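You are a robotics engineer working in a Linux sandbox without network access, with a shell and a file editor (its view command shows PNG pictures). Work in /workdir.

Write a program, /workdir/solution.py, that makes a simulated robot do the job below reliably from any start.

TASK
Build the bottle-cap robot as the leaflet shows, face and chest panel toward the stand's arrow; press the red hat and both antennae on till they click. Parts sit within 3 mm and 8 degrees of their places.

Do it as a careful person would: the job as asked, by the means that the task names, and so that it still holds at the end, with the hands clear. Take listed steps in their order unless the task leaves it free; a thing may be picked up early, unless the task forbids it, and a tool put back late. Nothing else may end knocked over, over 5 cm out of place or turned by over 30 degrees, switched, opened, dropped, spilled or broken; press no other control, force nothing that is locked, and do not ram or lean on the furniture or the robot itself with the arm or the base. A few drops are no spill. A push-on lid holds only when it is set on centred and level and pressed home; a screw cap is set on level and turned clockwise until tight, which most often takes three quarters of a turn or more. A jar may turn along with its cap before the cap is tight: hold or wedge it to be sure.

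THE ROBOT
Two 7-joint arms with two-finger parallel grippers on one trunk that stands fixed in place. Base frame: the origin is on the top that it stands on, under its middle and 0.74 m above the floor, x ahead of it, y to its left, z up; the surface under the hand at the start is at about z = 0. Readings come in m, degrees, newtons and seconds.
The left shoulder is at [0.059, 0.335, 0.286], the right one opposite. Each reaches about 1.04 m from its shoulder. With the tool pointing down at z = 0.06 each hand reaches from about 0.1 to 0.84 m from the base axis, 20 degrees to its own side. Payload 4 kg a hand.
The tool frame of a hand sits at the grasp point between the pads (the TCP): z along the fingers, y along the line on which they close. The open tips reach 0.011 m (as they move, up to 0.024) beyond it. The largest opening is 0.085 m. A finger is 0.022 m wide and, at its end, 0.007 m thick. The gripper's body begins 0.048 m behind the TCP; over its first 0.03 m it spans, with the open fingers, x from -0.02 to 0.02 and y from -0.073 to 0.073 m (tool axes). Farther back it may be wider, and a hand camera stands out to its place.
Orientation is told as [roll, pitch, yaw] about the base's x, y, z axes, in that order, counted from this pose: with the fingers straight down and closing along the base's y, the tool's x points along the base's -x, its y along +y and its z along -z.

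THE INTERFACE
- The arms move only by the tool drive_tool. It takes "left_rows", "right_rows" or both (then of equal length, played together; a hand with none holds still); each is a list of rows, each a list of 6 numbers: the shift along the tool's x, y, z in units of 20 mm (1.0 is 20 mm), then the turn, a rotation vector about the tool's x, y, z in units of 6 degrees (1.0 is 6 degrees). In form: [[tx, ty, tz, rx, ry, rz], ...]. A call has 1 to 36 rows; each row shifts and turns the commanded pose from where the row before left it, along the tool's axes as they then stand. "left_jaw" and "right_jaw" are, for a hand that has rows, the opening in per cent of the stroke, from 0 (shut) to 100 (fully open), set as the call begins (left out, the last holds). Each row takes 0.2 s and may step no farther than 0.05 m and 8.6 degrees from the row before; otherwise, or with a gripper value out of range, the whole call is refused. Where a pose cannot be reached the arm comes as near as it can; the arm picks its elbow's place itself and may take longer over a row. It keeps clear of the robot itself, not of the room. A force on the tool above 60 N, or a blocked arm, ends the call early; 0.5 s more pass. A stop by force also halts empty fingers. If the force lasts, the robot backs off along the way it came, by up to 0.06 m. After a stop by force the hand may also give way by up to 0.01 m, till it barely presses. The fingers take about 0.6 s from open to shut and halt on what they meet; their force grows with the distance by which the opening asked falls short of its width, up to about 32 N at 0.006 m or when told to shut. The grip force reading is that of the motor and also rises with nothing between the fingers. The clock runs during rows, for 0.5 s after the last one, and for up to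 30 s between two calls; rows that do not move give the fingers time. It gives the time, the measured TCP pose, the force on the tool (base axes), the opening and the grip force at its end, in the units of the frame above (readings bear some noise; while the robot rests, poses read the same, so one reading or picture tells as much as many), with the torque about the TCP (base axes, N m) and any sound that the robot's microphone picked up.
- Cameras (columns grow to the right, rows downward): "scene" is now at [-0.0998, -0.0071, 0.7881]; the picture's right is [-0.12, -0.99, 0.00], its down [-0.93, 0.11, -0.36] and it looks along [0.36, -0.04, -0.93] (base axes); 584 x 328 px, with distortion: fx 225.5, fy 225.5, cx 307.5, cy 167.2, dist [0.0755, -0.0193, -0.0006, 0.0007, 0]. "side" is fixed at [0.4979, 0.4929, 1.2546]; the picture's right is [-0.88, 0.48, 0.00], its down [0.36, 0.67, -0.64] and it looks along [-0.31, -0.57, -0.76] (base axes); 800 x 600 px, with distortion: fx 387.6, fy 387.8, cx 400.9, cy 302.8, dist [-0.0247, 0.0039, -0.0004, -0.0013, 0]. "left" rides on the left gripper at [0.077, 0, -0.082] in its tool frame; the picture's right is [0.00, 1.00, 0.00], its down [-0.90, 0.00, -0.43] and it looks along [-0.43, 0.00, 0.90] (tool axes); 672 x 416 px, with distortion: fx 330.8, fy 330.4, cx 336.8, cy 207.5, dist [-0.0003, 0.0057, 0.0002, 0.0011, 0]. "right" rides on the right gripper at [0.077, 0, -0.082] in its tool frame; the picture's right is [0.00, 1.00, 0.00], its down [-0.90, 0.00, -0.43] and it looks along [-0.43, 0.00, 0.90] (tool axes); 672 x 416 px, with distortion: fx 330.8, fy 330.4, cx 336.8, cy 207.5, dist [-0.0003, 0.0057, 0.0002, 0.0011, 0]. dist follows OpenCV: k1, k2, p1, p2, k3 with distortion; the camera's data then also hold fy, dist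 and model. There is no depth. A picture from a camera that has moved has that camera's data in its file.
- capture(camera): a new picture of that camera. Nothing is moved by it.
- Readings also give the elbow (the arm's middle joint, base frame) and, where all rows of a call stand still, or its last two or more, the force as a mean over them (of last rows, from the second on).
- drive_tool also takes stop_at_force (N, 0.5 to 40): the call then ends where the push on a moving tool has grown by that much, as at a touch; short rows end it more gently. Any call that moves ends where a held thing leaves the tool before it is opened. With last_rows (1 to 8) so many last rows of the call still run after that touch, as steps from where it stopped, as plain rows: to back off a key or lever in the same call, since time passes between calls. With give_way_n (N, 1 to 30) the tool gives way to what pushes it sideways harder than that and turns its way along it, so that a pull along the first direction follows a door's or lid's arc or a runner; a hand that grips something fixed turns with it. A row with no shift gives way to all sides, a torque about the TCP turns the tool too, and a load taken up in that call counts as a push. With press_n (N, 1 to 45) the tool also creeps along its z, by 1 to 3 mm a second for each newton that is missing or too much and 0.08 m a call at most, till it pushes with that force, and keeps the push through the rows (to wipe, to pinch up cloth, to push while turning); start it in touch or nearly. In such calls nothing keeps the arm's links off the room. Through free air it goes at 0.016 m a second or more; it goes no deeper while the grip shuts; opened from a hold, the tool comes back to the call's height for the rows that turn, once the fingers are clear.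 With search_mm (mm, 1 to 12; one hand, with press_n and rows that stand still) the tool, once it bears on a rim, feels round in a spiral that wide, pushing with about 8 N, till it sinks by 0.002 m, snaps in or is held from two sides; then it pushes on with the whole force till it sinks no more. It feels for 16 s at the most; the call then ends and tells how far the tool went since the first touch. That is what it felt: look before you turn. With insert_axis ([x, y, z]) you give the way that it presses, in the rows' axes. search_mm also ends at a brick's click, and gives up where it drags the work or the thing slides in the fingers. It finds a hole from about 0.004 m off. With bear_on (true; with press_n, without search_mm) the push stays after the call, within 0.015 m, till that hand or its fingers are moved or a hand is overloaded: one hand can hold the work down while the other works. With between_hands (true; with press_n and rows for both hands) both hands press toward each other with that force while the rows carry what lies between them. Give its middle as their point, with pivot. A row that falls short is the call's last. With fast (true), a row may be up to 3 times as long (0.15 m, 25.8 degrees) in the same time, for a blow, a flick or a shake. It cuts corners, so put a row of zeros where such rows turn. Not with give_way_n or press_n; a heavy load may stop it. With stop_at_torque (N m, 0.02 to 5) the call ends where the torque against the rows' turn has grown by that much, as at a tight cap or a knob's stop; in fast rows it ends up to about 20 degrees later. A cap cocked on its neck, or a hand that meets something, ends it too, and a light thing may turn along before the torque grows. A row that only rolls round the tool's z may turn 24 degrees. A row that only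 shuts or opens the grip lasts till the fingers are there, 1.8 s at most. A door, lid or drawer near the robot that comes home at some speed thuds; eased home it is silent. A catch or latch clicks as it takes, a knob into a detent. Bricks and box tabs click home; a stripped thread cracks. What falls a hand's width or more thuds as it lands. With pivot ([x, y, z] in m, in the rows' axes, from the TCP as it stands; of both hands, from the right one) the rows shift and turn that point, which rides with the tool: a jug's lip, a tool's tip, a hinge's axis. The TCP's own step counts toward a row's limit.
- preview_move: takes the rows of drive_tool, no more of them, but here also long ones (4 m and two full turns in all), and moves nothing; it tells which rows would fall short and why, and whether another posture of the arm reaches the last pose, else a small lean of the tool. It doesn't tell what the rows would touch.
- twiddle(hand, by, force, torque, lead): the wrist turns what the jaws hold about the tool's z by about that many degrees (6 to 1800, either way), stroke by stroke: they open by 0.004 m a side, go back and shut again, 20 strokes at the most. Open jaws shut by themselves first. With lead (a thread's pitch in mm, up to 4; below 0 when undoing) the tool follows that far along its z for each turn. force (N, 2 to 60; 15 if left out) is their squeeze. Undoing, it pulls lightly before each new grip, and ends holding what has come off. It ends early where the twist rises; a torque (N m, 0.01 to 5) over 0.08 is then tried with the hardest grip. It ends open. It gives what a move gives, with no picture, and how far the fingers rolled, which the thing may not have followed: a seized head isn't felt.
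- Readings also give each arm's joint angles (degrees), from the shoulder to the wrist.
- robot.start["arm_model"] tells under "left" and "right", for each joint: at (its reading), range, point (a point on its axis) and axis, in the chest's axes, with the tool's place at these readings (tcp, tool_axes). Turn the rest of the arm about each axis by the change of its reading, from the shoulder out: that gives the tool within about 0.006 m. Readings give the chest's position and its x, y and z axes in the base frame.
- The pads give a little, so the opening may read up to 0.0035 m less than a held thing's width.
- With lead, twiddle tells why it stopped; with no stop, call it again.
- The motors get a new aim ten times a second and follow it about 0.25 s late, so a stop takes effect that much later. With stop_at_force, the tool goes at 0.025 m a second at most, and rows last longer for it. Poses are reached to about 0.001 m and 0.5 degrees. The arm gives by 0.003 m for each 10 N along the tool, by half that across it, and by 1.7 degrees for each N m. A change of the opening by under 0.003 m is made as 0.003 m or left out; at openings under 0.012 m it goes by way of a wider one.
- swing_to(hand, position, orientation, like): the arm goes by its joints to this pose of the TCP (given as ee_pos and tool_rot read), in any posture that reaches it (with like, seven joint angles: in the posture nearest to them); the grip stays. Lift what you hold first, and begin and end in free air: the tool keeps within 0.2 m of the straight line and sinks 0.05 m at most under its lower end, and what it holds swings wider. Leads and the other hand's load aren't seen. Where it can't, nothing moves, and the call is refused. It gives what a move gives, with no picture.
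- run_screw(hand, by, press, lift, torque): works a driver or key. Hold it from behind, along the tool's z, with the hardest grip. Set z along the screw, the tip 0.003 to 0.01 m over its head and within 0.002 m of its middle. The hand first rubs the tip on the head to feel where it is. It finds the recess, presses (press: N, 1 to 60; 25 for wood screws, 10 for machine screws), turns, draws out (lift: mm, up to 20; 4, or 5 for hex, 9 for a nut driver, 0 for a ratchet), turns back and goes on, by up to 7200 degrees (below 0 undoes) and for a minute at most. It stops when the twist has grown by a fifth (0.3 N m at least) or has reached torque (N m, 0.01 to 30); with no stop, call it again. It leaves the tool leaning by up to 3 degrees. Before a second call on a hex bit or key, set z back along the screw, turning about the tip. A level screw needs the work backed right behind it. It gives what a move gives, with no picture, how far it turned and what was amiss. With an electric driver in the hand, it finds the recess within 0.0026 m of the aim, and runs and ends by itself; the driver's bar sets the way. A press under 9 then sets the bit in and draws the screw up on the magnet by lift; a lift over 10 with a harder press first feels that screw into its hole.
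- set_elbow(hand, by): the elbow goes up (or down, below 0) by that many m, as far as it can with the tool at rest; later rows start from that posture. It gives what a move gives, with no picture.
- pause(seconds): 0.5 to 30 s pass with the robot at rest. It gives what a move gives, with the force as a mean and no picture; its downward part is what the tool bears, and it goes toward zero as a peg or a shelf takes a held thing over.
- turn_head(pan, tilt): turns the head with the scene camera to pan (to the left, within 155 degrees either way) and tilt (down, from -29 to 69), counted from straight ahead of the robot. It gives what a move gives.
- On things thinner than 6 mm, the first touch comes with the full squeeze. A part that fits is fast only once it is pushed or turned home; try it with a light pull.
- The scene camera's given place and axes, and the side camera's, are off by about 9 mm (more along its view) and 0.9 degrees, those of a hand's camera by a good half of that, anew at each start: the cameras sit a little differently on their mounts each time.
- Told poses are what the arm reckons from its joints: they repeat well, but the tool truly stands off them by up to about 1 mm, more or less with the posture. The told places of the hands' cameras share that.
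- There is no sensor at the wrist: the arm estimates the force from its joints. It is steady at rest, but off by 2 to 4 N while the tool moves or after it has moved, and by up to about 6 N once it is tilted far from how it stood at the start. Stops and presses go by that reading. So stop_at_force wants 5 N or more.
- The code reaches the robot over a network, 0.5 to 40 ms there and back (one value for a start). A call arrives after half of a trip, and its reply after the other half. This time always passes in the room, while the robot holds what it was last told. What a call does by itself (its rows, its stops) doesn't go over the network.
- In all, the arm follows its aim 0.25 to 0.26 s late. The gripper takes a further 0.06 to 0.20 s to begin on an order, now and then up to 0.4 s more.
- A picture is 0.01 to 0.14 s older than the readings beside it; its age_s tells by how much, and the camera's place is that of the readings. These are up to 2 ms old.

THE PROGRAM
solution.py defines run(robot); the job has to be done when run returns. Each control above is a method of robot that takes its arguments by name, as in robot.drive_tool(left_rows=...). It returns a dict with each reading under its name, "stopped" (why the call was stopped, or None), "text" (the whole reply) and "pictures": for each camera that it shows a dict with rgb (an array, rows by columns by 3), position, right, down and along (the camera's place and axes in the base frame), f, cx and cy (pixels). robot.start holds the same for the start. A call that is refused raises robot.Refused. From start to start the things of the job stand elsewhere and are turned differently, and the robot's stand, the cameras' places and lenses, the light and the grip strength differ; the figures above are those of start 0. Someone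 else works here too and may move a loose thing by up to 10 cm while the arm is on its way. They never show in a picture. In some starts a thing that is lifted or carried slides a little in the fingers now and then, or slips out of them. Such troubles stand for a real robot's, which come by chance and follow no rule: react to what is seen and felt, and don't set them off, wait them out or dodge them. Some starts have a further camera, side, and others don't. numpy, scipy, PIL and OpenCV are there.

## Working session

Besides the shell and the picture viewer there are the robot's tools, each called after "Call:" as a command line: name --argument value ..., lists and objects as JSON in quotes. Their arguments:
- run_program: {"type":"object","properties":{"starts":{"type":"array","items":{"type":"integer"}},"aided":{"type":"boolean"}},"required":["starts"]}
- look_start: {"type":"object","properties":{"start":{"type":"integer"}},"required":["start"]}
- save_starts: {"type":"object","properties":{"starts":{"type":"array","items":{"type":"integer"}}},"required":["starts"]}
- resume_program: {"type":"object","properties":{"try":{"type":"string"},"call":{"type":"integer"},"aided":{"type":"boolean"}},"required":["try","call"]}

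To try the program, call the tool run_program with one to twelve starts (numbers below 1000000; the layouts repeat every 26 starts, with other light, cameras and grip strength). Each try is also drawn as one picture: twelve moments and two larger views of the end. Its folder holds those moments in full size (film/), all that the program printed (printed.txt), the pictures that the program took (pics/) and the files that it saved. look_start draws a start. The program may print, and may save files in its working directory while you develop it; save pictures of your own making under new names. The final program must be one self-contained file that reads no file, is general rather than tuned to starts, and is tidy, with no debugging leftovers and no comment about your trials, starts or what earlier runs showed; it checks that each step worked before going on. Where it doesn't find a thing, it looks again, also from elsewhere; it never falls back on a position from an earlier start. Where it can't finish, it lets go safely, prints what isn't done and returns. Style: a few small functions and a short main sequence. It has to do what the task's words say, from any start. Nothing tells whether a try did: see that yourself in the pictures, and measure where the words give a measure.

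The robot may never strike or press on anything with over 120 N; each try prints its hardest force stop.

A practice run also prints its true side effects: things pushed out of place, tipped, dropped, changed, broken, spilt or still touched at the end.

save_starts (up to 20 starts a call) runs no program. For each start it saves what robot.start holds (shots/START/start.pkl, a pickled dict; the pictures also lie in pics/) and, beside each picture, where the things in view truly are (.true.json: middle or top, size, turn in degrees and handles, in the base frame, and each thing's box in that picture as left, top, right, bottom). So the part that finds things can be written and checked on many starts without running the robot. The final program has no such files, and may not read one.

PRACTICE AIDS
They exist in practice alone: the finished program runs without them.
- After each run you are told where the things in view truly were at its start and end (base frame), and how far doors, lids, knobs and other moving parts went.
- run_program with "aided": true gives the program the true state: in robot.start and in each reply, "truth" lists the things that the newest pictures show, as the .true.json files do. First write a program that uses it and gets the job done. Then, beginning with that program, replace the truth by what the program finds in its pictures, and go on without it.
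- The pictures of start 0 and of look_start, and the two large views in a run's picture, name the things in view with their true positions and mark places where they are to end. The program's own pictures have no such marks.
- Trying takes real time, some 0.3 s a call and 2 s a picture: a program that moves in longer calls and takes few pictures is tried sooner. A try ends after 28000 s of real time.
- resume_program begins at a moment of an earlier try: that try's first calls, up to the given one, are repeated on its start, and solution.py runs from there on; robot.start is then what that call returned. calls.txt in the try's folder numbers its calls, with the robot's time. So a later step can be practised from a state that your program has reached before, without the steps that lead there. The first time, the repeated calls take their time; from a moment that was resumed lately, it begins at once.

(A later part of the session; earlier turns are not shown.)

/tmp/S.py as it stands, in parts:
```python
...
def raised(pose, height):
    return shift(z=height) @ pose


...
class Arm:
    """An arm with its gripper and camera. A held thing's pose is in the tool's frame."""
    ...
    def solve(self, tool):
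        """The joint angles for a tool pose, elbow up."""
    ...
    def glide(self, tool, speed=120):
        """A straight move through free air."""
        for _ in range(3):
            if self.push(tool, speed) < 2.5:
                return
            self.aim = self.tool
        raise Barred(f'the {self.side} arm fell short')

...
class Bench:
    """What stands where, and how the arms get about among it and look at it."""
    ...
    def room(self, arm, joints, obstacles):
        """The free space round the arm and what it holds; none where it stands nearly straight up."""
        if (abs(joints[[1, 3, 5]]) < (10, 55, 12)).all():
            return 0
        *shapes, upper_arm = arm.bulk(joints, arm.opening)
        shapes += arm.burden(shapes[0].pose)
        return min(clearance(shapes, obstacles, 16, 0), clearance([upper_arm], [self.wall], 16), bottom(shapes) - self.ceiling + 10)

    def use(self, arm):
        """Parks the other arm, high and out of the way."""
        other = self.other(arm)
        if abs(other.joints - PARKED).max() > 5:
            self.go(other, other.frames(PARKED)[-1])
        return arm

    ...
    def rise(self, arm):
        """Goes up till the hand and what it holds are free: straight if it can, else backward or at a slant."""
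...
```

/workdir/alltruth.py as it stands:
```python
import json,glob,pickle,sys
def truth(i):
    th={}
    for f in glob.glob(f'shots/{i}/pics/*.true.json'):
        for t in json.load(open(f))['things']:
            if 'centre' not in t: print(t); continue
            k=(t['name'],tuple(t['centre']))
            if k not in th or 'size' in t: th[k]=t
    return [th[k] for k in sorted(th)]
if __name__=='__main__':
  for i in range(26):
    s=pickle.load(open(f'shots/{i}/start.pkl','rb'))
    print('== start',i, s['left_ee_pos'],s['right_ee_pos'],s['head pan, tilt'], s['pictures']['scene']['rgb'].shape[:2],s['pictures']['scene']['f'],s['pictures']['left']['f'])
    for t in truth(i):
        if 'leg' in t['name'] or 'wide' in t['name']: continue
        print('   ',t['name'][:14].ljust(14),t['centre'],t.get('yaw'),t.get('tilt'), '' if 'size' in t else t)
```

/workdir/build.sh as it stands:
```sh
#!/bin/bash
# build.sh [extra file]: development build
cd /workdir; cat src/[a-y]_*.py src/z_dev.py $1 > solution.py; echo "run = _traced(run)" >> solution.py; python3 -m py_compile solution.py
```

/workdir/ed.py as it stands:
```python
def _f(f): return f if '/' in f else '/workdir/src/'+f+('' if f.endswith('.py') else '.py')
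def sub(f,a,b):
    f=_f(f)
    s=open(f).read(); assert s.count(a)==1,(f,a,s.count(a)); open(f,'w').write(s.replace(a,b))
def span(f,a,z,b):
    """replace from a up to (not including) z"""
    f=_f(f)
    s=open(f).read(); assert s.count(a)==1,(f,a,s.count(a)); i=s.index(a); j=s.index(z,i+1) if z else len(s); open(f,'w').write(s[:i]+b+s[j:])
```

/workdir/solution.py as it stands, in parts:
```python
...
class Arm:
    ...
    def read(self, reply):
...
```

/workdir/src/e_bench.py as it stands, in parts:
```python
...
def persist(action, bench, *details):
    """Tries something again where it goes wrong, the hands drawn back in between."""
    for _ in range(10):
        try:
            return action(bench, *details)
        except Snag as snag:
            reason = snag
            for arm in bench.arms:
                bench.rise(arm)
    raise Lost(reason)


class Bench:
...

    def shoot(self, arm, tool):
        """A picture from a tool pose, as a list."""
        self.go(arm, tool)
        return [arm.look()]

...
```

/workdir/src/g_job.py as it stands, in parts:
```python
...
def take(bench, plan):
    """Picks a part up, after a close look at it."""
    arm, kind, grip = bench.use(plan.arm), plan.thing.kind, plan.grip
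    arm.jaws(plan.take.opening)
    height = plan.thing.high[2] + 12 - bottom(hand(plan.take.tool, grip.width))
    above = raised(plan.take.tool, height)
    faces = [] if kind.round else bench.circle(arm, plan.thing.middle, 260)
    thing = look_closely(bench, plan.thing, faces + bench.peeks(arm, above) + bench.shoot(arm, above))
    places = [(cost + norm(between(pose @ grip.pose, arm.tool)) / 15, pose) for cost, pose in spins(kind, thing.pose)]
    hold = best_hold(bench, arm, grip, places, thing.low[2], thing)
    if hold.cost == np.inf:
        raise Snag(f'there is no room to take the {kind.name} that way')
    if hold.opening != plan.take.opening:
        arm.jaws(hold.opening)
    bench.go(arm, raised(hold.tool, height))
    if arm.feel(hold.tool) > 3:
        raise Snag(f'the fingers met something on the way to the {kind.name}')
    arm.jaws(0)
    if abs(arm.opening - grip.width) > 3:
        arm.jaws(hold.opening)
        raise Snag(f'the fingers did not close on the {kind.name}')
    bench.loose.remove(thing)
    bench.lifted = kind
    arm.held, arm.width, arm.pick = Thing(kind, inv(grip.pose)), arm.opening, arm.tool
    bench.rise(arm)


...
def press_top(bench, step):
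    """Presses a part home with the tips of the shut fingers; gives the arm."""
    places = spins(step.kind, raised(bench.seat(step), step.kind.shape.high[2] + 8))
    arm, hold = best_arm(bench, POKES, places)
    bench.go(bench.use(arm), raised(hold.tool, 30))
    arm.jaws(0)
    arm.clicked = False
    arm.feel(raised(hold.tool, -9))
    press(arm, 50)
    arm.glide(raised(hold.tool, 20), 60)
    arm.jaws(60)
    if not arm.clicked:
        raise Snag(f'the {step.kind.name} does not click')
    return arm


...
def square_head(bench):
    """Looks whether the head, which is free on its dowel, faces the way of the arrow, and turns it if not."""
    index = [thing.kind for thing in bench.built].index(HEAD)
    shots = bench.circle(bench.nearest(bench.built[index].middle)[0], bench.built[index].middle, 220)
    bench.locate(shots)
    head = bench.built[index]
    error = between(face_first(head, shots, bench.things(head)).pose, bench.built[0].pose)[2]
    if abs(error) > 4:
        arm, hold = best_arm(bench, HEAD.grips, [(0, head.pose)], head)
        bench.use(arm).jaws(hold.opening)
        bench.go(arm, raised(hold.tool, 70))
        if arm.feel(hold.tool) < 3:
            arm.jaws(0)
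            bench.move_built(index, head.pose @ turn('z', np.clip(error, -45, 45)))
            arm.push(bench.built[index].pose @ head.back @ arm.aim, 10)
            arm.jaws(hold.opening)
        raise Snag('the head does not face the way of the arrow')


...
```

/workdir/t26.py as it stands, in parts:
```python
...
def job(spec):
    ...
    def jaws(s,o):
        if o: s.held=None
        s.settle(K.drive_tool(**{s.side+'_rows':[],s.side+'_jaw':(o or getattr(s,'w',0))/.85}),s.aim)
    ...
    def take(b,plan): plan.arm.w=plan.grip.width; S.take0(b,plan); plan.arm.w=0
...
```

```bash
cd /workdir; cat > e5.py <<'E'
from ed import *
sub('e_bench','''    def shoot(self, arm, tool):''','''    def spread(self, arm, opening):
        """Sets the empty fingers, where they have room for it."""
        arm.opening = max(arm.opening, opening)
        self.rise(arm)
        arm.jaws(opening)

    def shoot(self, arm, tool):''')
sub('g_job','''    arm.jaws(plan.take.opening)
''','''    bench.spread(arm, plan.take.opening)
''')
sub('g_job','''    bench.rise(arm)
    arm.jaws(60)
''','''    bench.spread(arm, 60)
''')
sub('g_job','''    arm.glide(raised(hold.tool, 20), 60)
    arm.jaws(60)
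''','''    arm.glide(raised(hold.tool, 20), 60)
    bench.spread(arm, 60)
''')
sub('g_job','''        bench.use(arm).jaws(hold.opening)
''','''        bench.spread(bench.use(arm), hold.opening)
''')
E
python e5.py; OMP_NUM_THREADS=1 timeout 570 python t26.py 15 5 14 16 11 3 2>&1 | cut -c1-200;  OMP_NUM_THREADS=1 timeout 300 python t49.py $(seq 200 219) 2>&1 | cut -c1-200
```

```text
15 t=868 cpu=53 9 lay; 14 drag; 14 roam False x3; 14 lay
5 t=788 cpu=66 13 lay; 14 drag; 14 lay
14 t=759 cpu=41 9 lay; 14 drag; 14 lay
16 t=761 cpu=40 14 drag; 14 lay
11 t=775 cpu=85 13 lay; 14 lay
3 t=744 cpu=58 9 lay; 13 lay; 14 lay
200 L0 arm [213. -74.  10.] tray [ 284. -297.] cpu=1 
201 L7 orange leg piece [182. 230.  12.] tray [ 287. -287.] cpu=1 
202 L4 antenna [ 120. -217.    6.] tray [ 283. -464.] cpu=2 
203 L8 neck cap [ 56. 146.  15.] tray [ 341. -425.] cpu=2 lay
204 L19 arm [212.  68.  10.] tray [ 333. -414.] cpu=1 
205 L14 orange leg piece [ 38. 212.  12.] tray [ 283. -264.] cpu=1 
206 L13 wide cap [ 350. -289.   23.] tray [ 283. -264.] cpu=2 lay
207 L2 antenna [215. -41.   6.] tray [ 333. -414.] cpu=1 
208 L23 orange leg piece [351. -94.  15.] tray [ 283. -464.] cpu=1 
209 L18 antenna [ 270. -489.   10.] tray [ 285. -472.] cpu=1 
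210 L7 neck cap [ 365. -402.   10.] tray [ 287. -287.] cpu=1 
211 L4 hat [300.  40.   9.] tray [ 283. -464.] cpu=1 
212 L0 arm [431. 135.  10.] tray [ 284. -297.] cpu=1 
213 L4 arm [ 240. -242.   10.] tray [ 283. -464.] cpu=6 lay
214 L0 antenna [ 337. -220.   10.] tray [ 284. -297.] cpu=1 
215 L22 orange leg piece [ 343. -486.   16.] tray [ 283. -464.] cpu=0 
216 L25 orange leg piece [397. -33.  12.] tray [ 283. -464.] cpu=1 
217 L19 wide cap [344. -66.  19.] tray [ 333. -414.] cpu=1 
218 L15 orange leg piece [63.  0. 15.] tray [ 283. -264.] cpu=3 lay
219 L3 arm [370. 315.  10.] tray [ 283. -464.] cpu=9 roam True x3
```

```bash
cd /workdir; cat > t60.py <<'E'
from sim import *
import t26,traceback
def roam(b,arm,starts,ends,ob):
    print([f.name for f in traceback.extract_stack()][-9:])
    for tools in (starts,ends): print(tools[0][:3,3].round(0),arm.solve(tools[0]).round(0),[round(b.room(arm,arm.solve(t),ob)) for t in tools])
    sys.exit()
Bench.roam=roam
p0=Arm.push
def push(a,tool,*k,**kk):
    r=p0(a,tool,*k,**kk); H.append((a.side,a.tool[:3,3].round(0),a.opening)); return r
H=[]; Arm.push=push
try: print(t26.job('15'))
finally: print(H[-6:])
E
OMP_NUM_THREADS=1 python t60.py
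```

```text
['fetch', 'take', 'take', 'shoot', 'go2', 'go', 'route', 'roam', 'roam']
[ 177. -262.   89.] [  82.   39.    0.  112.  -37.  -12. -129.] [16, 16]
[ 148. -277.   61.] [  86.   44.    0.  110.  -40.  -15. -130.] [2, 2]
[('left', array([ 185., -307.,  187.]), 60.0), ('left', array([ 187., -300.,  124.]), 60.0), ('left', array([ 187., -300.,  319.]), 60.0), ('left', array([ 190., -272.,   90.]), 60.0), ('left', array([ 190., -272.,  150.]), 19.6), ('left', array([ 177., -262.,   89.]), 19.6)]
```

```bash
cd /workdir; ./build.sh; rm -rf src_026; cp -r src src_026; python -c "import ast;ast.parse(open('solution.py').read())"; wc -l solution.py
```

```text
1716 solution.py
```

Call:
run_program --starts '[58,66,67,68,69,70,71,72,73,74,75,76]'

```text
start 58: the program ran to its end; ended at 1221 s after 767 calls; force stops 0; side effects: none; picture: runs/026_start58/film.png
truly, at the start (base frame, m): robot stand middle [0.284, -0.183, 0.051], turned 166.0 degrees; wide bottle cap middle [0.328, -0.005, 0.011], turned -92.0 degrees; blue leg piece middle [0.23, -0.007, 0.016], turned -92.0 degrees; orange leg piece middle [0.237, 0.203, 0.016], turned -92.0 degrees; robot arm middle [0.245, -0.36, 0.035], turned -96.0 degrees; wide bottle cap middle [0.331, 0.075, 0.011], turned -92.0 degrees; blue leg piece middle [0.235, 0.133, 0.016], turned -92.0 degrees; orange leg piece middle [0.232, 0.063, 0.016], turned -92.0 degrees; robot body middle [0.342, -0.424, 0.067], turned -96.0 degrees; bottle cap middle [0.334, 0.165, 0.01], turned -92.0 degrees; robot head middle [0.325, -0.57, 0.024], turned -96.0 degrees; toothpaste cap middle [0.263, -0.494, 0.013], turned 77.0 degrees; teal painting t-shirt middle [0.513, -0.08, 0.037], its own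 corners (two of the hem, then the upper outer ends) [[0.433, -0.079, 0.002], [0.507, -0.068, 0.001], [0.562, -0.173, 0.001], [0.459, 0.003, 0.001]], the middle of its top edge [0.597, -0.093, 0.005], 19% lying open; robot leaflet middle [0.538, -0.521, 0.133], turned -88.0 degrees; grey parts tray middle [0.283, 0.096, 0.007], turned -92.0 degrees; beige parts tray middle [0.287, -0.481, 0.014], turned -96.0 degrees
truly, at the end (base frame, m): robot stand middle [0.285, -0.184, 0.051], turned 166.0 degrees; wide bottle cap middle [0.263, -0.178, 0.025], turned -106.0 degrees; robot arm middle [0.338, -0.197, 0.126], turned -70.0 degrees; blue leg piece middle [0.264, -0.179, 0.044], turned 122.0 degrees; robot arm middle [0.235, -0.17, 0.126], turned 62.0 degrees; robot body middle [0.286, -0.184, 0.143], turned 165.0 degrees; robot head middle [0.287, -0.184, 0.177], turned 166.0 degrees; antenna middle [0.265, -0.178, 0.209], turned -49.0 degrees; antenna middle [0.308, -0.189, 0.209], turned -25.0 degrees; toothpaste cap middle [0.286, -0.184, 0.206], turned -113.0 degrees

start 66: the program ran to its end; ended at 1204 s after 770 calls; force stops 0; side effects: none; picture: runs/026_start66/film.png
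truly, at the start (base frame, m): robot stand middle [0.283, 0.025, 0.051], turned 23.0 degrees; wide bottle cap middle [0.306, 0.166, 0.011], turned -98.0 degrees; blue leg piece middle [0.208, 0.175, 0.016], turned -98.0 degrees; orange leg piece middle [0.238, 0.383, 0.016], turned -98.0 degrees; robot arm middle [0.229, -0.15, 0.035], turned -90.0 degrees; wide bottle cap middle [0.317, 0.246, 0.011], turned -98.0 degrees; blue leg piece middle [0.228, 0.314, 0.016], turned -98.0 degrees; orange leg piece middle [0.218, 0.245, 0.016], turned -98.0 degrees; robot arm middle [0.161, -0.382, 0.018], turned -115.0 degrees; robot body middle [0.332, -0.203, 0.067], turned -90.0 degrees; bottle cap middle [0.33, 0.335, 0.01], turned -98.0 degrees; robot head middle [0.332, -0.35, 0.024], turned -90.0 degrees; antenna middle [0.162, -0.216, 0.006], turned 155.0 degrees; antenna middle [0.07, -0.248, 0.006], turned 173.0 degrees; toothpaste cap middle [0.254, -0.278, 0.013], turned -56.0 degrees; teal painting t-shirt middle [0.513, 0.12, 0.037], its own corners (two of the hem, then the upper outer ends) [[0.433, 0.121, 0.002], [0.507, 0.132, 0.001], [0.562, 0.027, 0.001], [0.459, 0.203, 0.001]], the middle of its top edge [0.597, 0.107, 0.005], 19% lying open
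truly, at the end (base frame, m): robot stand middle [0.285, 0.025, 0.051], turned 23.0 degrees; wide bottle cap middle [0.265, 0.016, 0.025], turned -130.0 degrees; blue leg piece middle [0.265, 0.017, 0.044], turned 161.0 degrees; robot arm middle [0.237, 0.005, 0.126], turned -161.0 degrees; robot arm middle [0.335, 0.045, 0.126], turned 35.0 degrees; robot body middle [0.286, 0.025, 0.143], turned 23.0 degrees; robot head middle [0.285, 0.025, 0.177], turned 24.0 degrees; antenna middle [0.305, 0.034, 0.209], turned 155.0 degrees; antenna middle [0.265, 0.016, 0.209], turned -152.0 degrees; toothpaste cap middle [0.286, 0.025, 0.206], turned 1.0 degrees

start 67: the program ran to its end; ended at 1357 s after 858 calls; force stops 0; side effects: none; picture: runs/026_start67/film.png
truly, at the start (base frame, m): robot stand middle [0.229, 0.003, 0.051], turned 137.0 degrees; wide bottle cap middle [0.326, 0.194, 0.011], turned -85.0 degrees; blue leg piece middle [0.229, 0.181, 0.016], turned -85.0 degrees; orange leg piece middle [0.212, 0.391, 0.016], turned -85.0 degrees; robot arm middle [0.231, -0.149, 0.035], turned -91.0 degrees; wide bottle cap middle [0.32, 0.274, 0.011], turned -85.0 degrees; blue leg piece middle [0.218, 0.321, 0.016], turned -85.0 degrees; orange leg piece middle [0.224, 0.251, 0.016], turned -85.0 degrees; robot arm middle [0.214, -0.23, 0.014], turned -126.0 degrees; robot body middle [0.333, -0.204, 0.067], turned -91.0 degrees; bottle cap middle [0.313, 0.364, 0.01], turned -85.0 degrees; robot head middle [0.33, -0.351, 0.024], turned -91.0 degrees; antenna middle [0.268, -0.313, 0.01], turned 16.0 degrees; antenna middle [0.159, -0.302, 0.011], turned 175.0 degrees; toothpaste cap middle [0.256, -0.254, 0.013], turned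 -104.0 degrees; robot leaflet middle [0.544, -0.225, 0.133], turned -84.0 degrees
truly, at the end (base frame, m): robot stand middle [0.319, -0.023, 0.051], turned 141.0 degrees; wide bottle cap middle [0.337, -0.037, 0.025], turned -45.0 degrees; robot arm middle [0.36, -0.056, 0.126], turned -61.0 degrees; wide bottle cap middle [0.302, -0.01, 0.025], turned 51.0 degrees; blue leg piece middle [0.302, -0.009, 0.044], turned 129.0 degrees; robot arm middle [0.277, 0.009, 0.126], turned -66.0 degrees; robot body middle [0.319, -0.023, 0.143], turned 142.0 degrees; robot head middle [0.319, -0.024, 0.177], turned 141.0 degrees; antenna middle [0.336, -0.038, 0.209], turned -48.0 degrees; antenna middle [0.302, -0.011, 0.209], turned -24.0 degrees; toothpaste cap middle [0.319, -0.023, 0.206], turned 55.0 degrees

start 68: the program ran to its end; ended at 1630 s after 1026 calls; force stops 0; side effects: none; picture: runs/026_start68/film.png
truly, at the start (base frame, m): robot stand middle [0.26, 0.037, 0.051], turned -148.0 degrees; wide bottle cap middle [0.333, 0.199, 0.011], turned -87.0 degrees; blue leg piece middle [0.236, 0.189, 0.016], turned -87.0 degrees; orange leg piece middle [0.223, 0.398, 0.016], turned -87.0 degrees; robot arm middle [0.244, -0.156, 0.035], turned -93.0 degrees; wide bottle cap middle [0.328, 0.279, 0.011], turned -87.0 degrees; blue leg piece middle [0.227, 0.328, 0.016], turned -87.0 degrees; orange leg piece middle [0.231, 0.258, 0.016], turned -87.0 degrees; robot arm middle [0.12, -0.238, 0.01], turned -162.0 degrees; robot body middle [0.344, -0.215, 0.067], turned -93.0 degrees; bottle cap middle [0.323, 0.369, 0.01], turned -87.0 degrees; robot head middle [0.336, -0.362, 0.024], turned -93.0 degrees; antenna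 middle [0.281, -0.254, 0.01], turned -63.0 degrees; antenna middle [0.224, -0.244, 0.01], turned 44.0 degrees; toothpaste cap middle [0.272, -0.405, 0.013], turned -179.0 degrees; teal painting t-shirt middle [0.513, 0.121, 0.037], its own corners (two of the hem, then the upper outer ends) [[0.433, 0.122, 0.002], [0.507, 0.132, 0.001], [0.562, 0.027, 0.001], [0.459, 0.204, 0.001]], the middle of its top edge [0.597, 0.107, 0.005], 19% lying open
truly, at the end (base frame, m): robot stand middle [0.264, 0.038, 0.051], turned -148.0 degrees; wide bottle cap middle [0.282, 0.05, 0.025], turned -120.0 degrees; robot arm middle [0.308, 0.066, 0.126], turned 29.0 degrees; wide bottle cap middle [0.245, 0.027, 0.025], turned -5.0 degrees; blue leg piece middle [0.245, 0.027, 0.044], turned -24.0 degrees; robot arm middle [0.218, 0.012, 0.126], turned 138.0 degrees; robot body middle [0.263, 0.039, 0.143], turned -149.0 degrees; robot head middle [0.263, 0.039, 0.177], turned -149.0 degrees; antenna middle [0.282, 0.051, 0.209], turned 34.0 degrees; antenna middle [0.244, 0.028, 0.209], turned 104.0 degrees; toothpaste cap middle [0.263, 0.039, 0.206], turned 173.0 degrees

start 69: the program ran to its end; ended at 1332 s after 828 calls; force stops 0; side effects: none; picture: runs/026_start69/film.png
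truly, at the start (base frame, m): robot stand middle [0.297, -0.185, 0.051], turned 76.0 degrees; wide bottle cap middle [0.304, -0.004, 0.011], turned -93.0 degrees; blue leg piece middle [0.205, -0.003, 0.016], turned -93.0 degrees; orange leg piece middle [0.218, 0.206, 0.016], turned -93.0 degrees; robot arm middle [0.229, -0.35, 0.035], turned -90.0 degrees; wide bottle cap middle [0.308, 0.076, 0.011], turned -93.0 degrees; blue leg piece middle [0.214, 0.137, 0.016], turned -93.0 degrees; orange leg piece middle [0.21, 0.067, 0.016], turned -93.0 degrees; robot body middle [0.332, -0.403, 0.067], turned -90.0 degrees; bottle cap middle [0.313, 0.166, 0.01], turned -93.0 degrees; robot head middle [0.332, -0.55, 0.024], turned -90.0 degrees; toothpaste cap middle [0.272, -0.576, 0.013], turned -170.0 degrees; teal painting t-shirt middle [0.513, -0.08, 0.037], its own corners (two of the hem, then the upper outer ends) [[0.433, -0.079, 0.002], [0.507, -0.068, 0.001], [0.562, -0.173, 0.001], [0.459, 0.003, 0.001]], the middle of its top edge [0.597, -0.093, 0.005], 19% lying open; robot leaflet middle [0.553, -0.512, 0.133], turned -97.0 degrees; grey parts tray middle [0.261, 0.099, 0.007], turned -93.0 degrees; beige parts tray middle [0.284, -0.465, 0.014], turned -90.0 degrees
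truly, at the end (base frame, m): robot stand middle [0.296, -0.187, 0.051], turned 76.0 degrees; wide bottle cap middle [0.301, -0.166, 0.025], turned 106.0 degrees; blue leg piece middle [0.29, -0.208, 0.044], turned -33.0 degrees; robot arm middle [0.283, -0.238, 0.126], turned -60.0 degrees; wide bottle cap middle [0.291, -0.208, 0.025], turned 92.0 degrees; robot arm middle [0.308, -0.136, 0.126], turned 18.0 degrees; robot body middle [0.296, -0.187, 0.143], turned 76.0 degrees; robot head middle [0.296, -0.188, 0.177], turned 74.0 degrees; antenna middle [0.29, -0.209, 0.209], turned 131.0 degrees; antenna middle [0.302, -0.167, 0.209], turned 124.0 degrees; toothpaste cap middle [0.296, -0.187, 0.206], turned -156.0 degrees

start 70: the program ran to its end; ended at 1290 s after 822 calls; force stops 0; side effects: none; picture: runs/026_start70/film.png
truly, at the start (base frame, m): robot stand middle [0.297, -0.189, 0.051], turned 2.0 degrees; wide bottle cap middle [0.306, -0.009, 0.011], turned -97.0 degrees; blue leg piece middle [0.208, -0.003, 0.016], turned -97.0 degrees; orange leg piece middle [0.232, 0.206, 0.016], turned -97.0 degrees; robot arm middle [0.232, -0.357, 0.035], turned -91.0 degrees; wide bottle cap middle [0.315, 0.07, 0.011], turned -97.0 degrees; blue leg piece middle [0.224, 0.136, 0.016], turned -97.0 degrees; orange leg piece middle [0.216, 0.067, 0.016], turned -97.0 degrees; robot arm middle [0.162, -0.507, 0.01], turned -10.0 degrees; robot body middle [0.335, -0.411, 0.067], turned -91.0 degrees; bottle cap middle [0.325, 0.16, 0.01], turned -97.0 degrees; robot head middle [0.332, -0.558, 0.024], turned -91.0 degrees; antenna middle [0.267, -0.554, 0.01], turned 162.0 degrees; antenna middle [0.245, -0.496, 0.01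], turned -66.0 degrees; robot leaflet middle [0.573, -0.428, 0.133], turned -89.0 degrees; beige parts tray middle [0.286, -0.472, 0.014], turned -91.0 degrees
truly, at the end (base frame, m): robot stand middle [0.295, -0.188, 0.051], turned 2.0 degrees; wide bottle cap middle [0.316, -0.187, 0.025], turned -107.0 degrees; blue leg piece middle [0.273, -0.188, 0.044], turned -90.0 degrees; orange leg piece middle [0.316, -0.186, 0.068], turned 75.0 degrees; robot arm middle [0.242, -0.189, 0.126], turned -34.0 degrees; wide bottle cap middle [0.273, -0.188, 0.025], turned 167.0 degrees; blue leg piece middle [0.317, -0.186, 0.044], turned -2.0 degrees; orange leg piece middle [0.272, -0.188, 0.068], turned 164.0 degrees; robot arm middle [0.346, -0.187, 0.126], turned -18.0 degrees; robot body middle [0.294, -0.187, 0.143], turned 1.0 degrees; robot head middle [0.293, -0.187, 0.177], turned 2.0 degrees; antenna middle [0.271, -0.187, 0.209], turned -176.0 degrees; antenna middle [0.315, -0.186, 0.209], turned -88.0 degrees; toothpaste cap middle [0.294, -0.187, 0.206], turned -96.0 degrees

start 71: the program ran to its end; ended at 1181 s after 748 calls; force stops 0; side effects: none; picture: runs/026_start71/film.png
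truly, at the start (base frame, m): robot stand middle [0.362, -0.172, 0.051], turned 33.0 degrees; wide bottle cap middle [0.358, 0.036, 0.011], turned -98.0 degrees; blue leg piece middle [0.26, 0.045, 0.016], turned -98.0 degrees; orange leg piece middle [0.288, 0.253, 0.016], turned -98.0 degrees; robot arm middle [0.279, -0.3, 0.035], turned -90.0 degrees; wide bottle cap middle [0.369, 0.116, 0.011], turned -98.0 degrees; blue leg piece middle [0.279, 0.183, 0.016], turned -98.0 degrees; orange leg piece middle [0.27, 0.114, 0.016], turned -98.0 degrees; robot arm middle [0.309, -0.445, 0.014], turned -180.0 degrees; robot body middle [0.382, -0.353, 0.067], turned -90.0 degrees; bottle cap middle [0.381, 0.205, 0.01], turned -98.0 degrees; robot head middle [0.382, -0.5, 0.024], turned -90.0 degrees; antenna middle [0.25, -0.48, 0.01], turned 103.0 degrees; toothpaste cap middle [0.188, -0.369, 0.009], turned -174.0 degrees; robot leaflet middle [0.577, -0.401, 0.133], turned -95.0 degrees; teal painting t-shirt middle [0.563, -0.029, 0.037], its own corners (two of the hem, then the upper outer ends) [[0.483, -0.028, 0.002], [0.557, -0.018, 0.001], [0.612, -0.123, 0.001], [0.509, 0.054, 0.001]], the middle of its top edge [0.647, -0.043, 0.005], 19% lying open
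truly, at the end (base frame, m): robot stand middle [0.351, -0.109, 0.051], turned 35.0 degrees; wide bottle cap middle [0.369, -0.096, 0.025], turned 110.0 degrees; blue leg piece middle [0.333, -0.121, 0.044], turned -84.0 degrees; robot arm middle [0.309, -0.139, 0.126], turned 170.0 degrees; wide bottle cap middle [0.332, -0.121, 0.025], turned -113.0 degrees; blue leg piece middle [0.368, -0.097, 0.044], turned -10.0 degrees; orange leg piece middle [0.332, -0.122, 0.068], turned 124.0 degrees; robot arm middle [0.395, -0.079, 0.126], turned 91.0 degrees; robot body middle [0.352, -0.109, 0.143], turned 35.0 degrees; robot head middle [0.351, -0.109, 0.177], turned 35.0 degrees; antenna middle [0.333, -0.122, 0.209], turned -156.0 degrees; antenna middle [0.369, -0.097, 0.209], turned 41.0 degrees; toothpaste cap middle [0.352, -0.109, 0.206], turned -127.0 degrees

start 72: the program ran to its end; ended at 1201 s after 746 calls; force stops 0; side effects: none; picture: runs/026_start72/film.png
truly, at the start (base frame, m): robot stand middle [0.345, -0.185, 0.051], turned 129.0 degrees; wide bottle cap middle [0.314, -0.019, 0.011], turned -88.0 degrees; blue leg piece middle [0.216, -0.028, 0.016], turned -88.0 degrees; orange leg piece middle [0.208, 0.182, 0.016], turned -88.0 degrees; robot arm middle [0.229, -0.35, 0.035], turned -90.0 degrees; wide bottle cap middle [0.311, 0.061, 0.011], turned -88.0 degrees; blue leg piece middle [0.21, 0.112, 0.016], turned -88.0 degrees; orange leg piece middle [0.213, 0.042, 0.016], turned -88.0 degrees; robot body middle [0.332, -0.403, 0.067], turned -90.0 degrees; bottle cap middle [0.307, 0.151, 0.01], turned -88.0 degrees; robot head middle [0.332, -0.55, 0.024], turned -90.0 degrees; toothpaste cap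 middle [0.278, -0.465, 0.013], turned -94.0 degrees; teal painting t-shirt middle [0.513, -0.08, 0.037], its own corners (two of the hem, then the upper outer ends) [[0.433, -0.079, 0.002], [0.507, -0.068, 0.001], [0.562, -0.173, 0.001], [0.459, 0.003, 0.001]], the middle of its top edge [0.597, -0.093, 0.005], 19% lying open; robot leaflet middle [0.537, -0.404, 0.133], turned -89.0 degrees; grey parts tray middle [0.262, 0.079, 0.007], turned -88.0 degrees; beige parts tray middle [0.284, -0.465, 0.014], turned -90.0 degrees
truly, at the end (base frame, m): robot stand middle [0.346, -0.187, 0.051], turned 129.0 degrees; wide bottle cap middle [0.332, -0.169, 0.025], turned 129.0 degrees; orange leg piece middle [0.332, -0.17, 0.068], turned 120.0 degrees; robot arm middle [0.379, -0.227, 0.126], turned -3.0 degrees; wide bottle cap middle [0.36, -0.204, 0.025], turned -129.0 degrees; blue leg piece middle [0.332, -0.17, 0.044], turned 112.0 degrees; robot arm middle [0.314, -0.145, 0.126], turned 51.0 degrees; robot body middle [0.347, -0.186, 0.143], turned 128.0 degrees; robot head middle [0.347, -0.186, 0.177], turned 128.0 degrees; antenna middle [0.334, -0.169, 0.209], turned 110.0 degrees; antenna middle [0.361, -0.204, 0.209], turned -79.0 degrees; toothpaste cap middle [0.347, -0.186, 0.206], turned 80.0 degrees

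start 73: the program ran to its end; ended at 1111 s after 731 calls; force stops 0; side effects: none; picture: runs/026_start73/film.png
truly, at the start (base frame, m): robot stand middle [0.345, -0.184, 0.051], turned -76.0 degrees; wide bottle cap middle [0.309, -0.004, 0.011], turned -98.0 degrees; blue leg piece middle [0.211, 0.006, 0.016], turned -98.0 degrees; orange leg piece middle [0.241, 0.213, 0.016], turned -98.0 degrees; robot arm middle [0.229, -0.35, 0.035], turned -90.0 degrees; wide bottle cap middle [0.32, 0.075, 0.011], turned -98.0 degrees; blue leg piece middle [0.231, 0.144, 0.016], turned -98.0 degrees; orange leg piece middle [0.221, 0.075, 0.016], turned -98.0 degrees; robot body middle [0.332, -0.403, 0.067], turned -90.0 degrees; bottle cap middle [0.333, 0.165, 0.01], turned -98.0 degrees; robot head middle [0.332, -0.55, 0.024], turned -90.0 degrees; antenna middle [0.265, -0.563, 0.01], turned -9.0 degrees; antenna middle [0.272, -0.601, 0.01], turned -95.0 degrees; teal painting t-shirt middle [0.513, -0.08, 0.037], its own corners (two of the hem, then the upper outer ends) [[0.433, -0.079, 0.002], [0.507, -0.068, 0.001], [0.562, -0.173, 0.001], [0.459, 0.003, 0.001]], the middle of its top edge [0.597, -0.093, 0.005], 19% lying open; robot leaflet middle [0.549, -0.415, 0.133], turned -95.0 degrees; beige parts tray middle [0.284, -0.465, 0.014], turned -90.0 degrees
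truly, at the end (base frame, m): robot stand middle [0.344, -0.185, 0.051], turned -76.0 degrees; wide bottle cap middle [0.35, -0.206, 0.025], turned -83.0 degrees; blue leg piece middle [0.339, -0.164, 0.044], turned -139.0 degrees; robot arm middle [0.333, -0.134, 0.126], turned -117.0 degrees; wide bottle cap middle [0.338, -0.163, 0.025], turned -131.0 degrees; blue leg piece middle [0.35, -0.206, 0.044], turned 86.0 degrees; orange leg piece middle [0.338, -0.163, 0.068], turned -45.0 degrees; robot arm middle [0.357, -0.237, 0.126], turned 142.0 degrees; robot body middle [0.345, -0.185, 0.143], turned -77.0 degrees; bottle cap middle [0.345, -0.186, 0.151], turned -107.0 degrees; robot head middle [0.344, -0.185, 0.177], turned -76.0 degrees; antenna middle [0.339, -0.164, 0.209], turned 107.0 degrees; antenna middle [0.349, -0.207, 0.209], turned -88.0 degrees; toothpaste cap middle [0.345, -0.185, 0.206], turned -68.0 degrees

start 74: the program ran to its end; ended at 1031 s after 671 calls; force stops 0; side effects: none; picture: runs/026_start74/film.png
truly, at the start (base frame, m): robot stand middle [0.263, -0.214, 0.051], turned 35.0 degrees; wide bottle cap middle [0.316, -0.001, 0.011], turned -93.0 degrees; blue leg piece middle [0.218, -0.001, 0.016], turned -93.0 degrees; orange leg piece middle [0.229, 0.209, 0.016], turned -93.0 degrees; robot arm middle [0.229, -0.35, 0.035], turned -90.0 degrees; wide bottle cap middle [0.32, 0.079, 0.011], turned -93.0 degrees; blue leg piece middle [0.225, 0.139, 0.016], turned -93.0 degrees; orange leg piece middle [0.222, 0.069, 0.016], turned -93.0 degrees; robot arm middle [0.264, -0.518, 0.014], turned 140.0 degrees; robot body middle [0.332, -0.403, 0.067], turned -90.0 degrees; bottle cap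 middle [0.325, 0.168, 0.01], turned -93.0 degrees; robot head middle [0.332, -0.55, 0.024], turned -90.0 degrees; antenna middle [0.246, -0.586, 0.01], turned -159.0 degrees; antenna middle [0.279, -0.438, 0.01], turned 6.0 degrees; toothpaste cap middle [0.208, -0.599, 0.013], turned 2.0 degrees; teal painting t-shirt middle [0.513, -0.08, 0.037], its own corners (two of the hem, then the upper outer ends) [[0.433, -0.079, 0.002], [0.507, -0.068, 0.001], [0.562, -0.173, 0.001], [0.459, 0.003, 0.001]], the middle of its top edge [0.597, -0.093, 0.005], 19% lying open
truly, at the end (base frame, m): robot stand middle [0.262, -0.214, 0.051], turned 35.0 degrees; wide bottle cap middle [0.279, -0.201, 0.025], turned -142.0 degrees; blue leg piece middle [0.243, -0.226, 0.044], turned -71.0 degrees; orange leg piece middle [0.28, -0.202, 0.068], turned 96.0 degrees; robot arm middle [0.217, -0.245, 0.126], turned -55.0 degrees; wide bottle cap middle [0.243, -0.226, 0.025], turned 88.0 degrees; blue leg piece middle [0.28, -0.201, 0.044], turned -9.0 degrees; robot arm middle [0.304, -0.183, 0.126], turned 28.0 degrees; robot body middle [0.261, -0.214, 0.143], turned 35.0 degrees; bottle cap middle [0.26, -0.215, 0.151], turned -157.0 degrees; robot head middle [0.26, -0.215, 0.177], turned 35.0 degrees; antenna middle [0.279, -0.202, 0.209], turned 67.0 degrees; antenna middle [0.242, -0.228, 0.209], turned -96.0 degrees; toothpaste cap middle [0.261, -0.214, 0.206], turned 117.0 degrees

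start 75: the program ran to its end; ended at 1011 s after 677 calls; force stops 0; side effects: none; picture: runs/026_start75/film.png
truly, at the start (base frame, m): robot stand middle [0.282, -0.188, 0.051], turned -91.0 degrees; wide bottle cap middle [0.271, -0.004, 0.011], turned -107.0 degrees; blue leg piece middle [0.176, 0.021, 0.016], turned -107.0 degrees; orange leg piece middle [0.239, 0.221, 0.016], turned -107.0 degrees; robot arm middle [0.229, -0.35, 0.035], turned -90.0 degrees; wide bottle cap middle [0.295, 0.073, 0.011], turned -107.0 degrees; blue leg piece middle [0.218, 0.154, 0.016], turned -107.0 degrees; orange leg piece middle [0.197, 0.088, 0.016], turned -107.0 degrees; robot body middle [0.332, -0.403, 0.067], turned -90.0 degrees; bottle cap middle [0.322, 0.159, 0.01], turned -107.0 degrees; robot head middle [0.332, -0.55, 0.024], turned -90.0 degrees; antenna middle [0.229, -0.489, 0.01], turned -114.0 degrees; toothpaste cap middle [0.272, -0.437, 0.013], turned -100.0 degrees; teal painting t-shirt middle [0.513, -0.079, 0.037], its own corners (two of the hem, then the upper outer ends) [[0.433, -0.078, 0.002], [0.507, -0.068, 0.001], [0.562, -0.173, 0.001], [0.459, 0.004, 0.001]], the middle of its top edge [0.597, -0.093, 0.005], 19% lying open; robot leaflet middle [0.548, -0.473, 0.133], turned -86.0 degrees; grey parts tray middle [0.255, 0.106, 0.007], turned -107.0 degrees
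truly, at the end (base frame, m): robot stand middle [0.282, -0.191, 0.051], turned -91.0 degrees; wide bottle cap middle [0.282, -0.213, 0.025], turned -14.0 degrees; blue leg piece middle [0.282, -0.169, 0.044], turned -38.0 degrees; robot arm middle [0.284, -0.139, 0.126], turned -35.0 degrees; wide bottle cap middle [0.283, -0.169, 0.025], turned -110.0 degrees; blue leg piece middle [0.282, -0.213, 0.044], turned -13.0 degrees; robot arm middle [0.281, -0.245, 0.126], turned 178.0 degrees; robot body middle [0.283, -0.191, 0.143], turned -91.0 degrees; robot head middle [0.283, -0.191, 0.177], turned -92.0 degrees; antenna middle [0.282, -0.213, 0.209], turned -80.0 degrees; antenna middle [0.284, -0.169, 0.209], turned 75.0 degrees; toothpaste cap middle [0.283, -0.191, 0.206], turned -30.0 degrees

start 76: the program ran to its end; ended at 1236 s after 732 calls; force stops 0; side effects: none; picture: runs/026_start76/film.png
truly, at the start (base frame, m): robot stand middle [0.305, 0.038, 0.051], turned -157.0 degrees; wide bottle cap middle [0.304, 0.183, 0.011], turned -100.0 degrees; blue leg piece middle [0.206, 0.196, 0.016], turned -100.0 degrees; orange leg piece middle [0.244, 0.402, 0.016], turned -100.0 degrees; robot arm middle [0.229, -0.15, 0.035], turned -90.0 degrees; wide bottle cap middle [0.318, 0.262, 0.011], turned -100.0 degrees; blue leg piece middle [0.231, 0.333, 0.016], turned -100.0 degrees; orange leg piece middle [0.219, 0.264, 0.016], turned -100.0 degrees; robot arm middle [0.164, -0.332, 0.02], turned 112.0 degrees; robot body middle [0.332, -0.203, 0.067], turned -90.0 degrees; bottle cap middle [0.334, 0.35, 0.01], turned -100.0 degrees; robot head middle [0.332, -0.35, 0.024], turned -90.0 degrees; antenna middle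 [0.198, -0.278, 0.01], turned 170.0 degrees; antenna middle [0.104, -0.253, 0.006], turned 147.0 degrees; toothpaste cap middle [0.261, -0.231, 0.013], turned 31.0 degrees; robot leaflet middle [0.542, -0.258, 0.133], turned -81.0 degrees
truly, at the end (base frame, m): robot stand middle [0.243, 0.055, 0.051], turned -157.0 degrees; robot arm middle [0.292, 0.076, 0.126], turned 21.0 degrees; wide bottle cap middle [0.223, 0.047, 0.025], turned -136.0 degrees; blue leg piece middle [0.223, 0.047, 0.044], turned 161.0 degrees; robot arm middle [0.196, 0.034, 0.126], turned -155.0 degrees; robot body middle [0.244, 0.056, 0.143], turned -157.0 degrees; robot head middle [0.245, 0.056, 0.177], turned -154.0 degrees; antenna middle [0.225, 0.046, 0.209], turned -144.0 degrees; antenna middle [0.265, 0.065, 0.209], turned 15.0 degrees; toothpaste cap middle [0.244, 0.056, 0.206], turned -122.0 degrees
```

```bash
cd /workdir; for r in runs/026_*; do echo "## $r $(cat $r/printed.txt | head -c 200)"; awk '/==== STEP/{s=$6} /SNAG|DRAG|thud|pop|blocked|in place False|not seen|passed its limit/{print s": "$0}' $r/log.txt | cut -c1-140; done
```

```text
## runs/026_start58 
14: [621 940s #136] DRAG antenna [ 194.5 -468.4    9. ] yaw -73.5 tilt 90.4 9.326923607570341 (array([32.59,  9.68,  0.  ]),)
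14: [753 1181s #155] SNAG the head does not face the way of the arrow
## runs/026_start66 
9: [407 623s #91] SNAG the arm is not where it was
14: [641 953s #139] DRAG antenna [ 161.7 -216.5    5.2] yaw -116.1 tilt 90.3 11.363223361733667 (array([-17.97,   8.79,   0.  ]),)
14: [697 1092s #148] SNAG there is no room to take the antenna that way
## runs/026_start67 
9: [376 606s #88] SNAG there is no room to take the arm that way
14: [660 1008s #144]     swing_to ['heard: thud'] stopped (right hand): the held thing left the tool; the commanded pose is now the measured
14: [660 1008s #144] SNAG the antenna slipped out of the fingers
14: [688 1058s #150] SNAG the antenna slipped out of the fingers
14: [845 1321s #181] SNAG the head does not face the way of the arrow
## runs/026_start68 
14: [618 922s #135] DRAG antenna [ 223.5 -244.     9.3] yaw -46.2 tilt 89.8 12.928140645536757 (array([-7.98, -4.19,  0.  ]),)
14: [682 1077s #144]     swing_to ['heard: thud'] stopped (left hand): the held thing left the tool; the commanded pose is now the measured 
14: [682 1077s #144] SNAG the antenna slipped out of the fingers
14: [884 1312s #189] SNAG the antenna does not go on as it is held
14: [920 1404s #195]     swing_to ['heard: thud, thud'] stopped (right hand): the held thing left the tool; the commanded pose is now the me
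14: [920 1404s #195] SNAG the antenna slipped out of the fingers
14: [1011 1592s #212] SNAG the head does not face the way of the arrow
## runs/026_start69 
13: [568 875s #125] SNAG the antenna is not where it was
13: [623 997s #137] SNAG the head is not where it was
13: [644 1037s #143] SNAG the head is not where it was
13: [665 1078s #149] SNAG the head is not where it was
13: [676 1094s #152]     drive_tool ['heard: thud'] stopped in row 2 (right hand): the held thing left the tool; the commanded pose is now t
13: [676 1094s #152] SNAG the antenna slipped out of the fingers
13: [683 1100s #154] in place False [152, 153] [-0.2 -0.6  0.3] [-0.  -0.  -0.1] 0.04/85 0.00/0
13: [687 1106s #155] in place False [152, 153, 154] [-0.5  0.3 -0.3] [ 0.1 -0.  -0. ] 0.03/85 0.00/0 0.02/37
13: [690 1113s #156] in place False [152, 153, 154, 155] [-0.1  0.2 -0.3] [ 0.  -0.   0.1] 0.03/85 0.00/0 0.02/37 0.04/36
13: [693 1125s #157] in place False [152, 153, 154, 155, 156] [-1.1 -0.3  0. ] [ 0.   0.  -0.1] 0.02/85 0.00/0 0.03/47 0.03/46 0.04/46
## runs/026_start70 
9: [375 557s #88] SNAG the arm slipped out of the fingers
13: [609 890s #134] SNAG the antenna slipped out of the fingers
14: [702 1040s #150] DRAG antenna [ 245.3 -496.2    9.1] yaw -156.3 tilt 89.3 9.55230446052677 (array([ 4.02, -9.16,  0.  ]),)
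14: [809 1262s #169] SNAG the head does not face the way of the arrow
## runs/026_start71 
: [48 83s #13] SNAG the views of the stand do not agree
13: [571 856s #129] SNAG the antenna is not where it was
13: [584 874s #132] SNAG there is no room to take the antenna that way
## runs/026_start72 
## runs/026_start73 
3: [153 265s #37] SNAG the blue leg piece is not where it was
9: [414 653s #94] SNAG the arm is not where it was
## runs/026_start74 
14: [656 992s #144] SNAG the head does not face the way of the arrow
## runs/026_start75 
## runs/026_start76 
1: [113 246s #30] SNAG the stand is not where it was
9: [409 684s #97] SNAG the arm is not where it was
14: [640 1063s #145] SNAG there is no room to take the antenna that way
```

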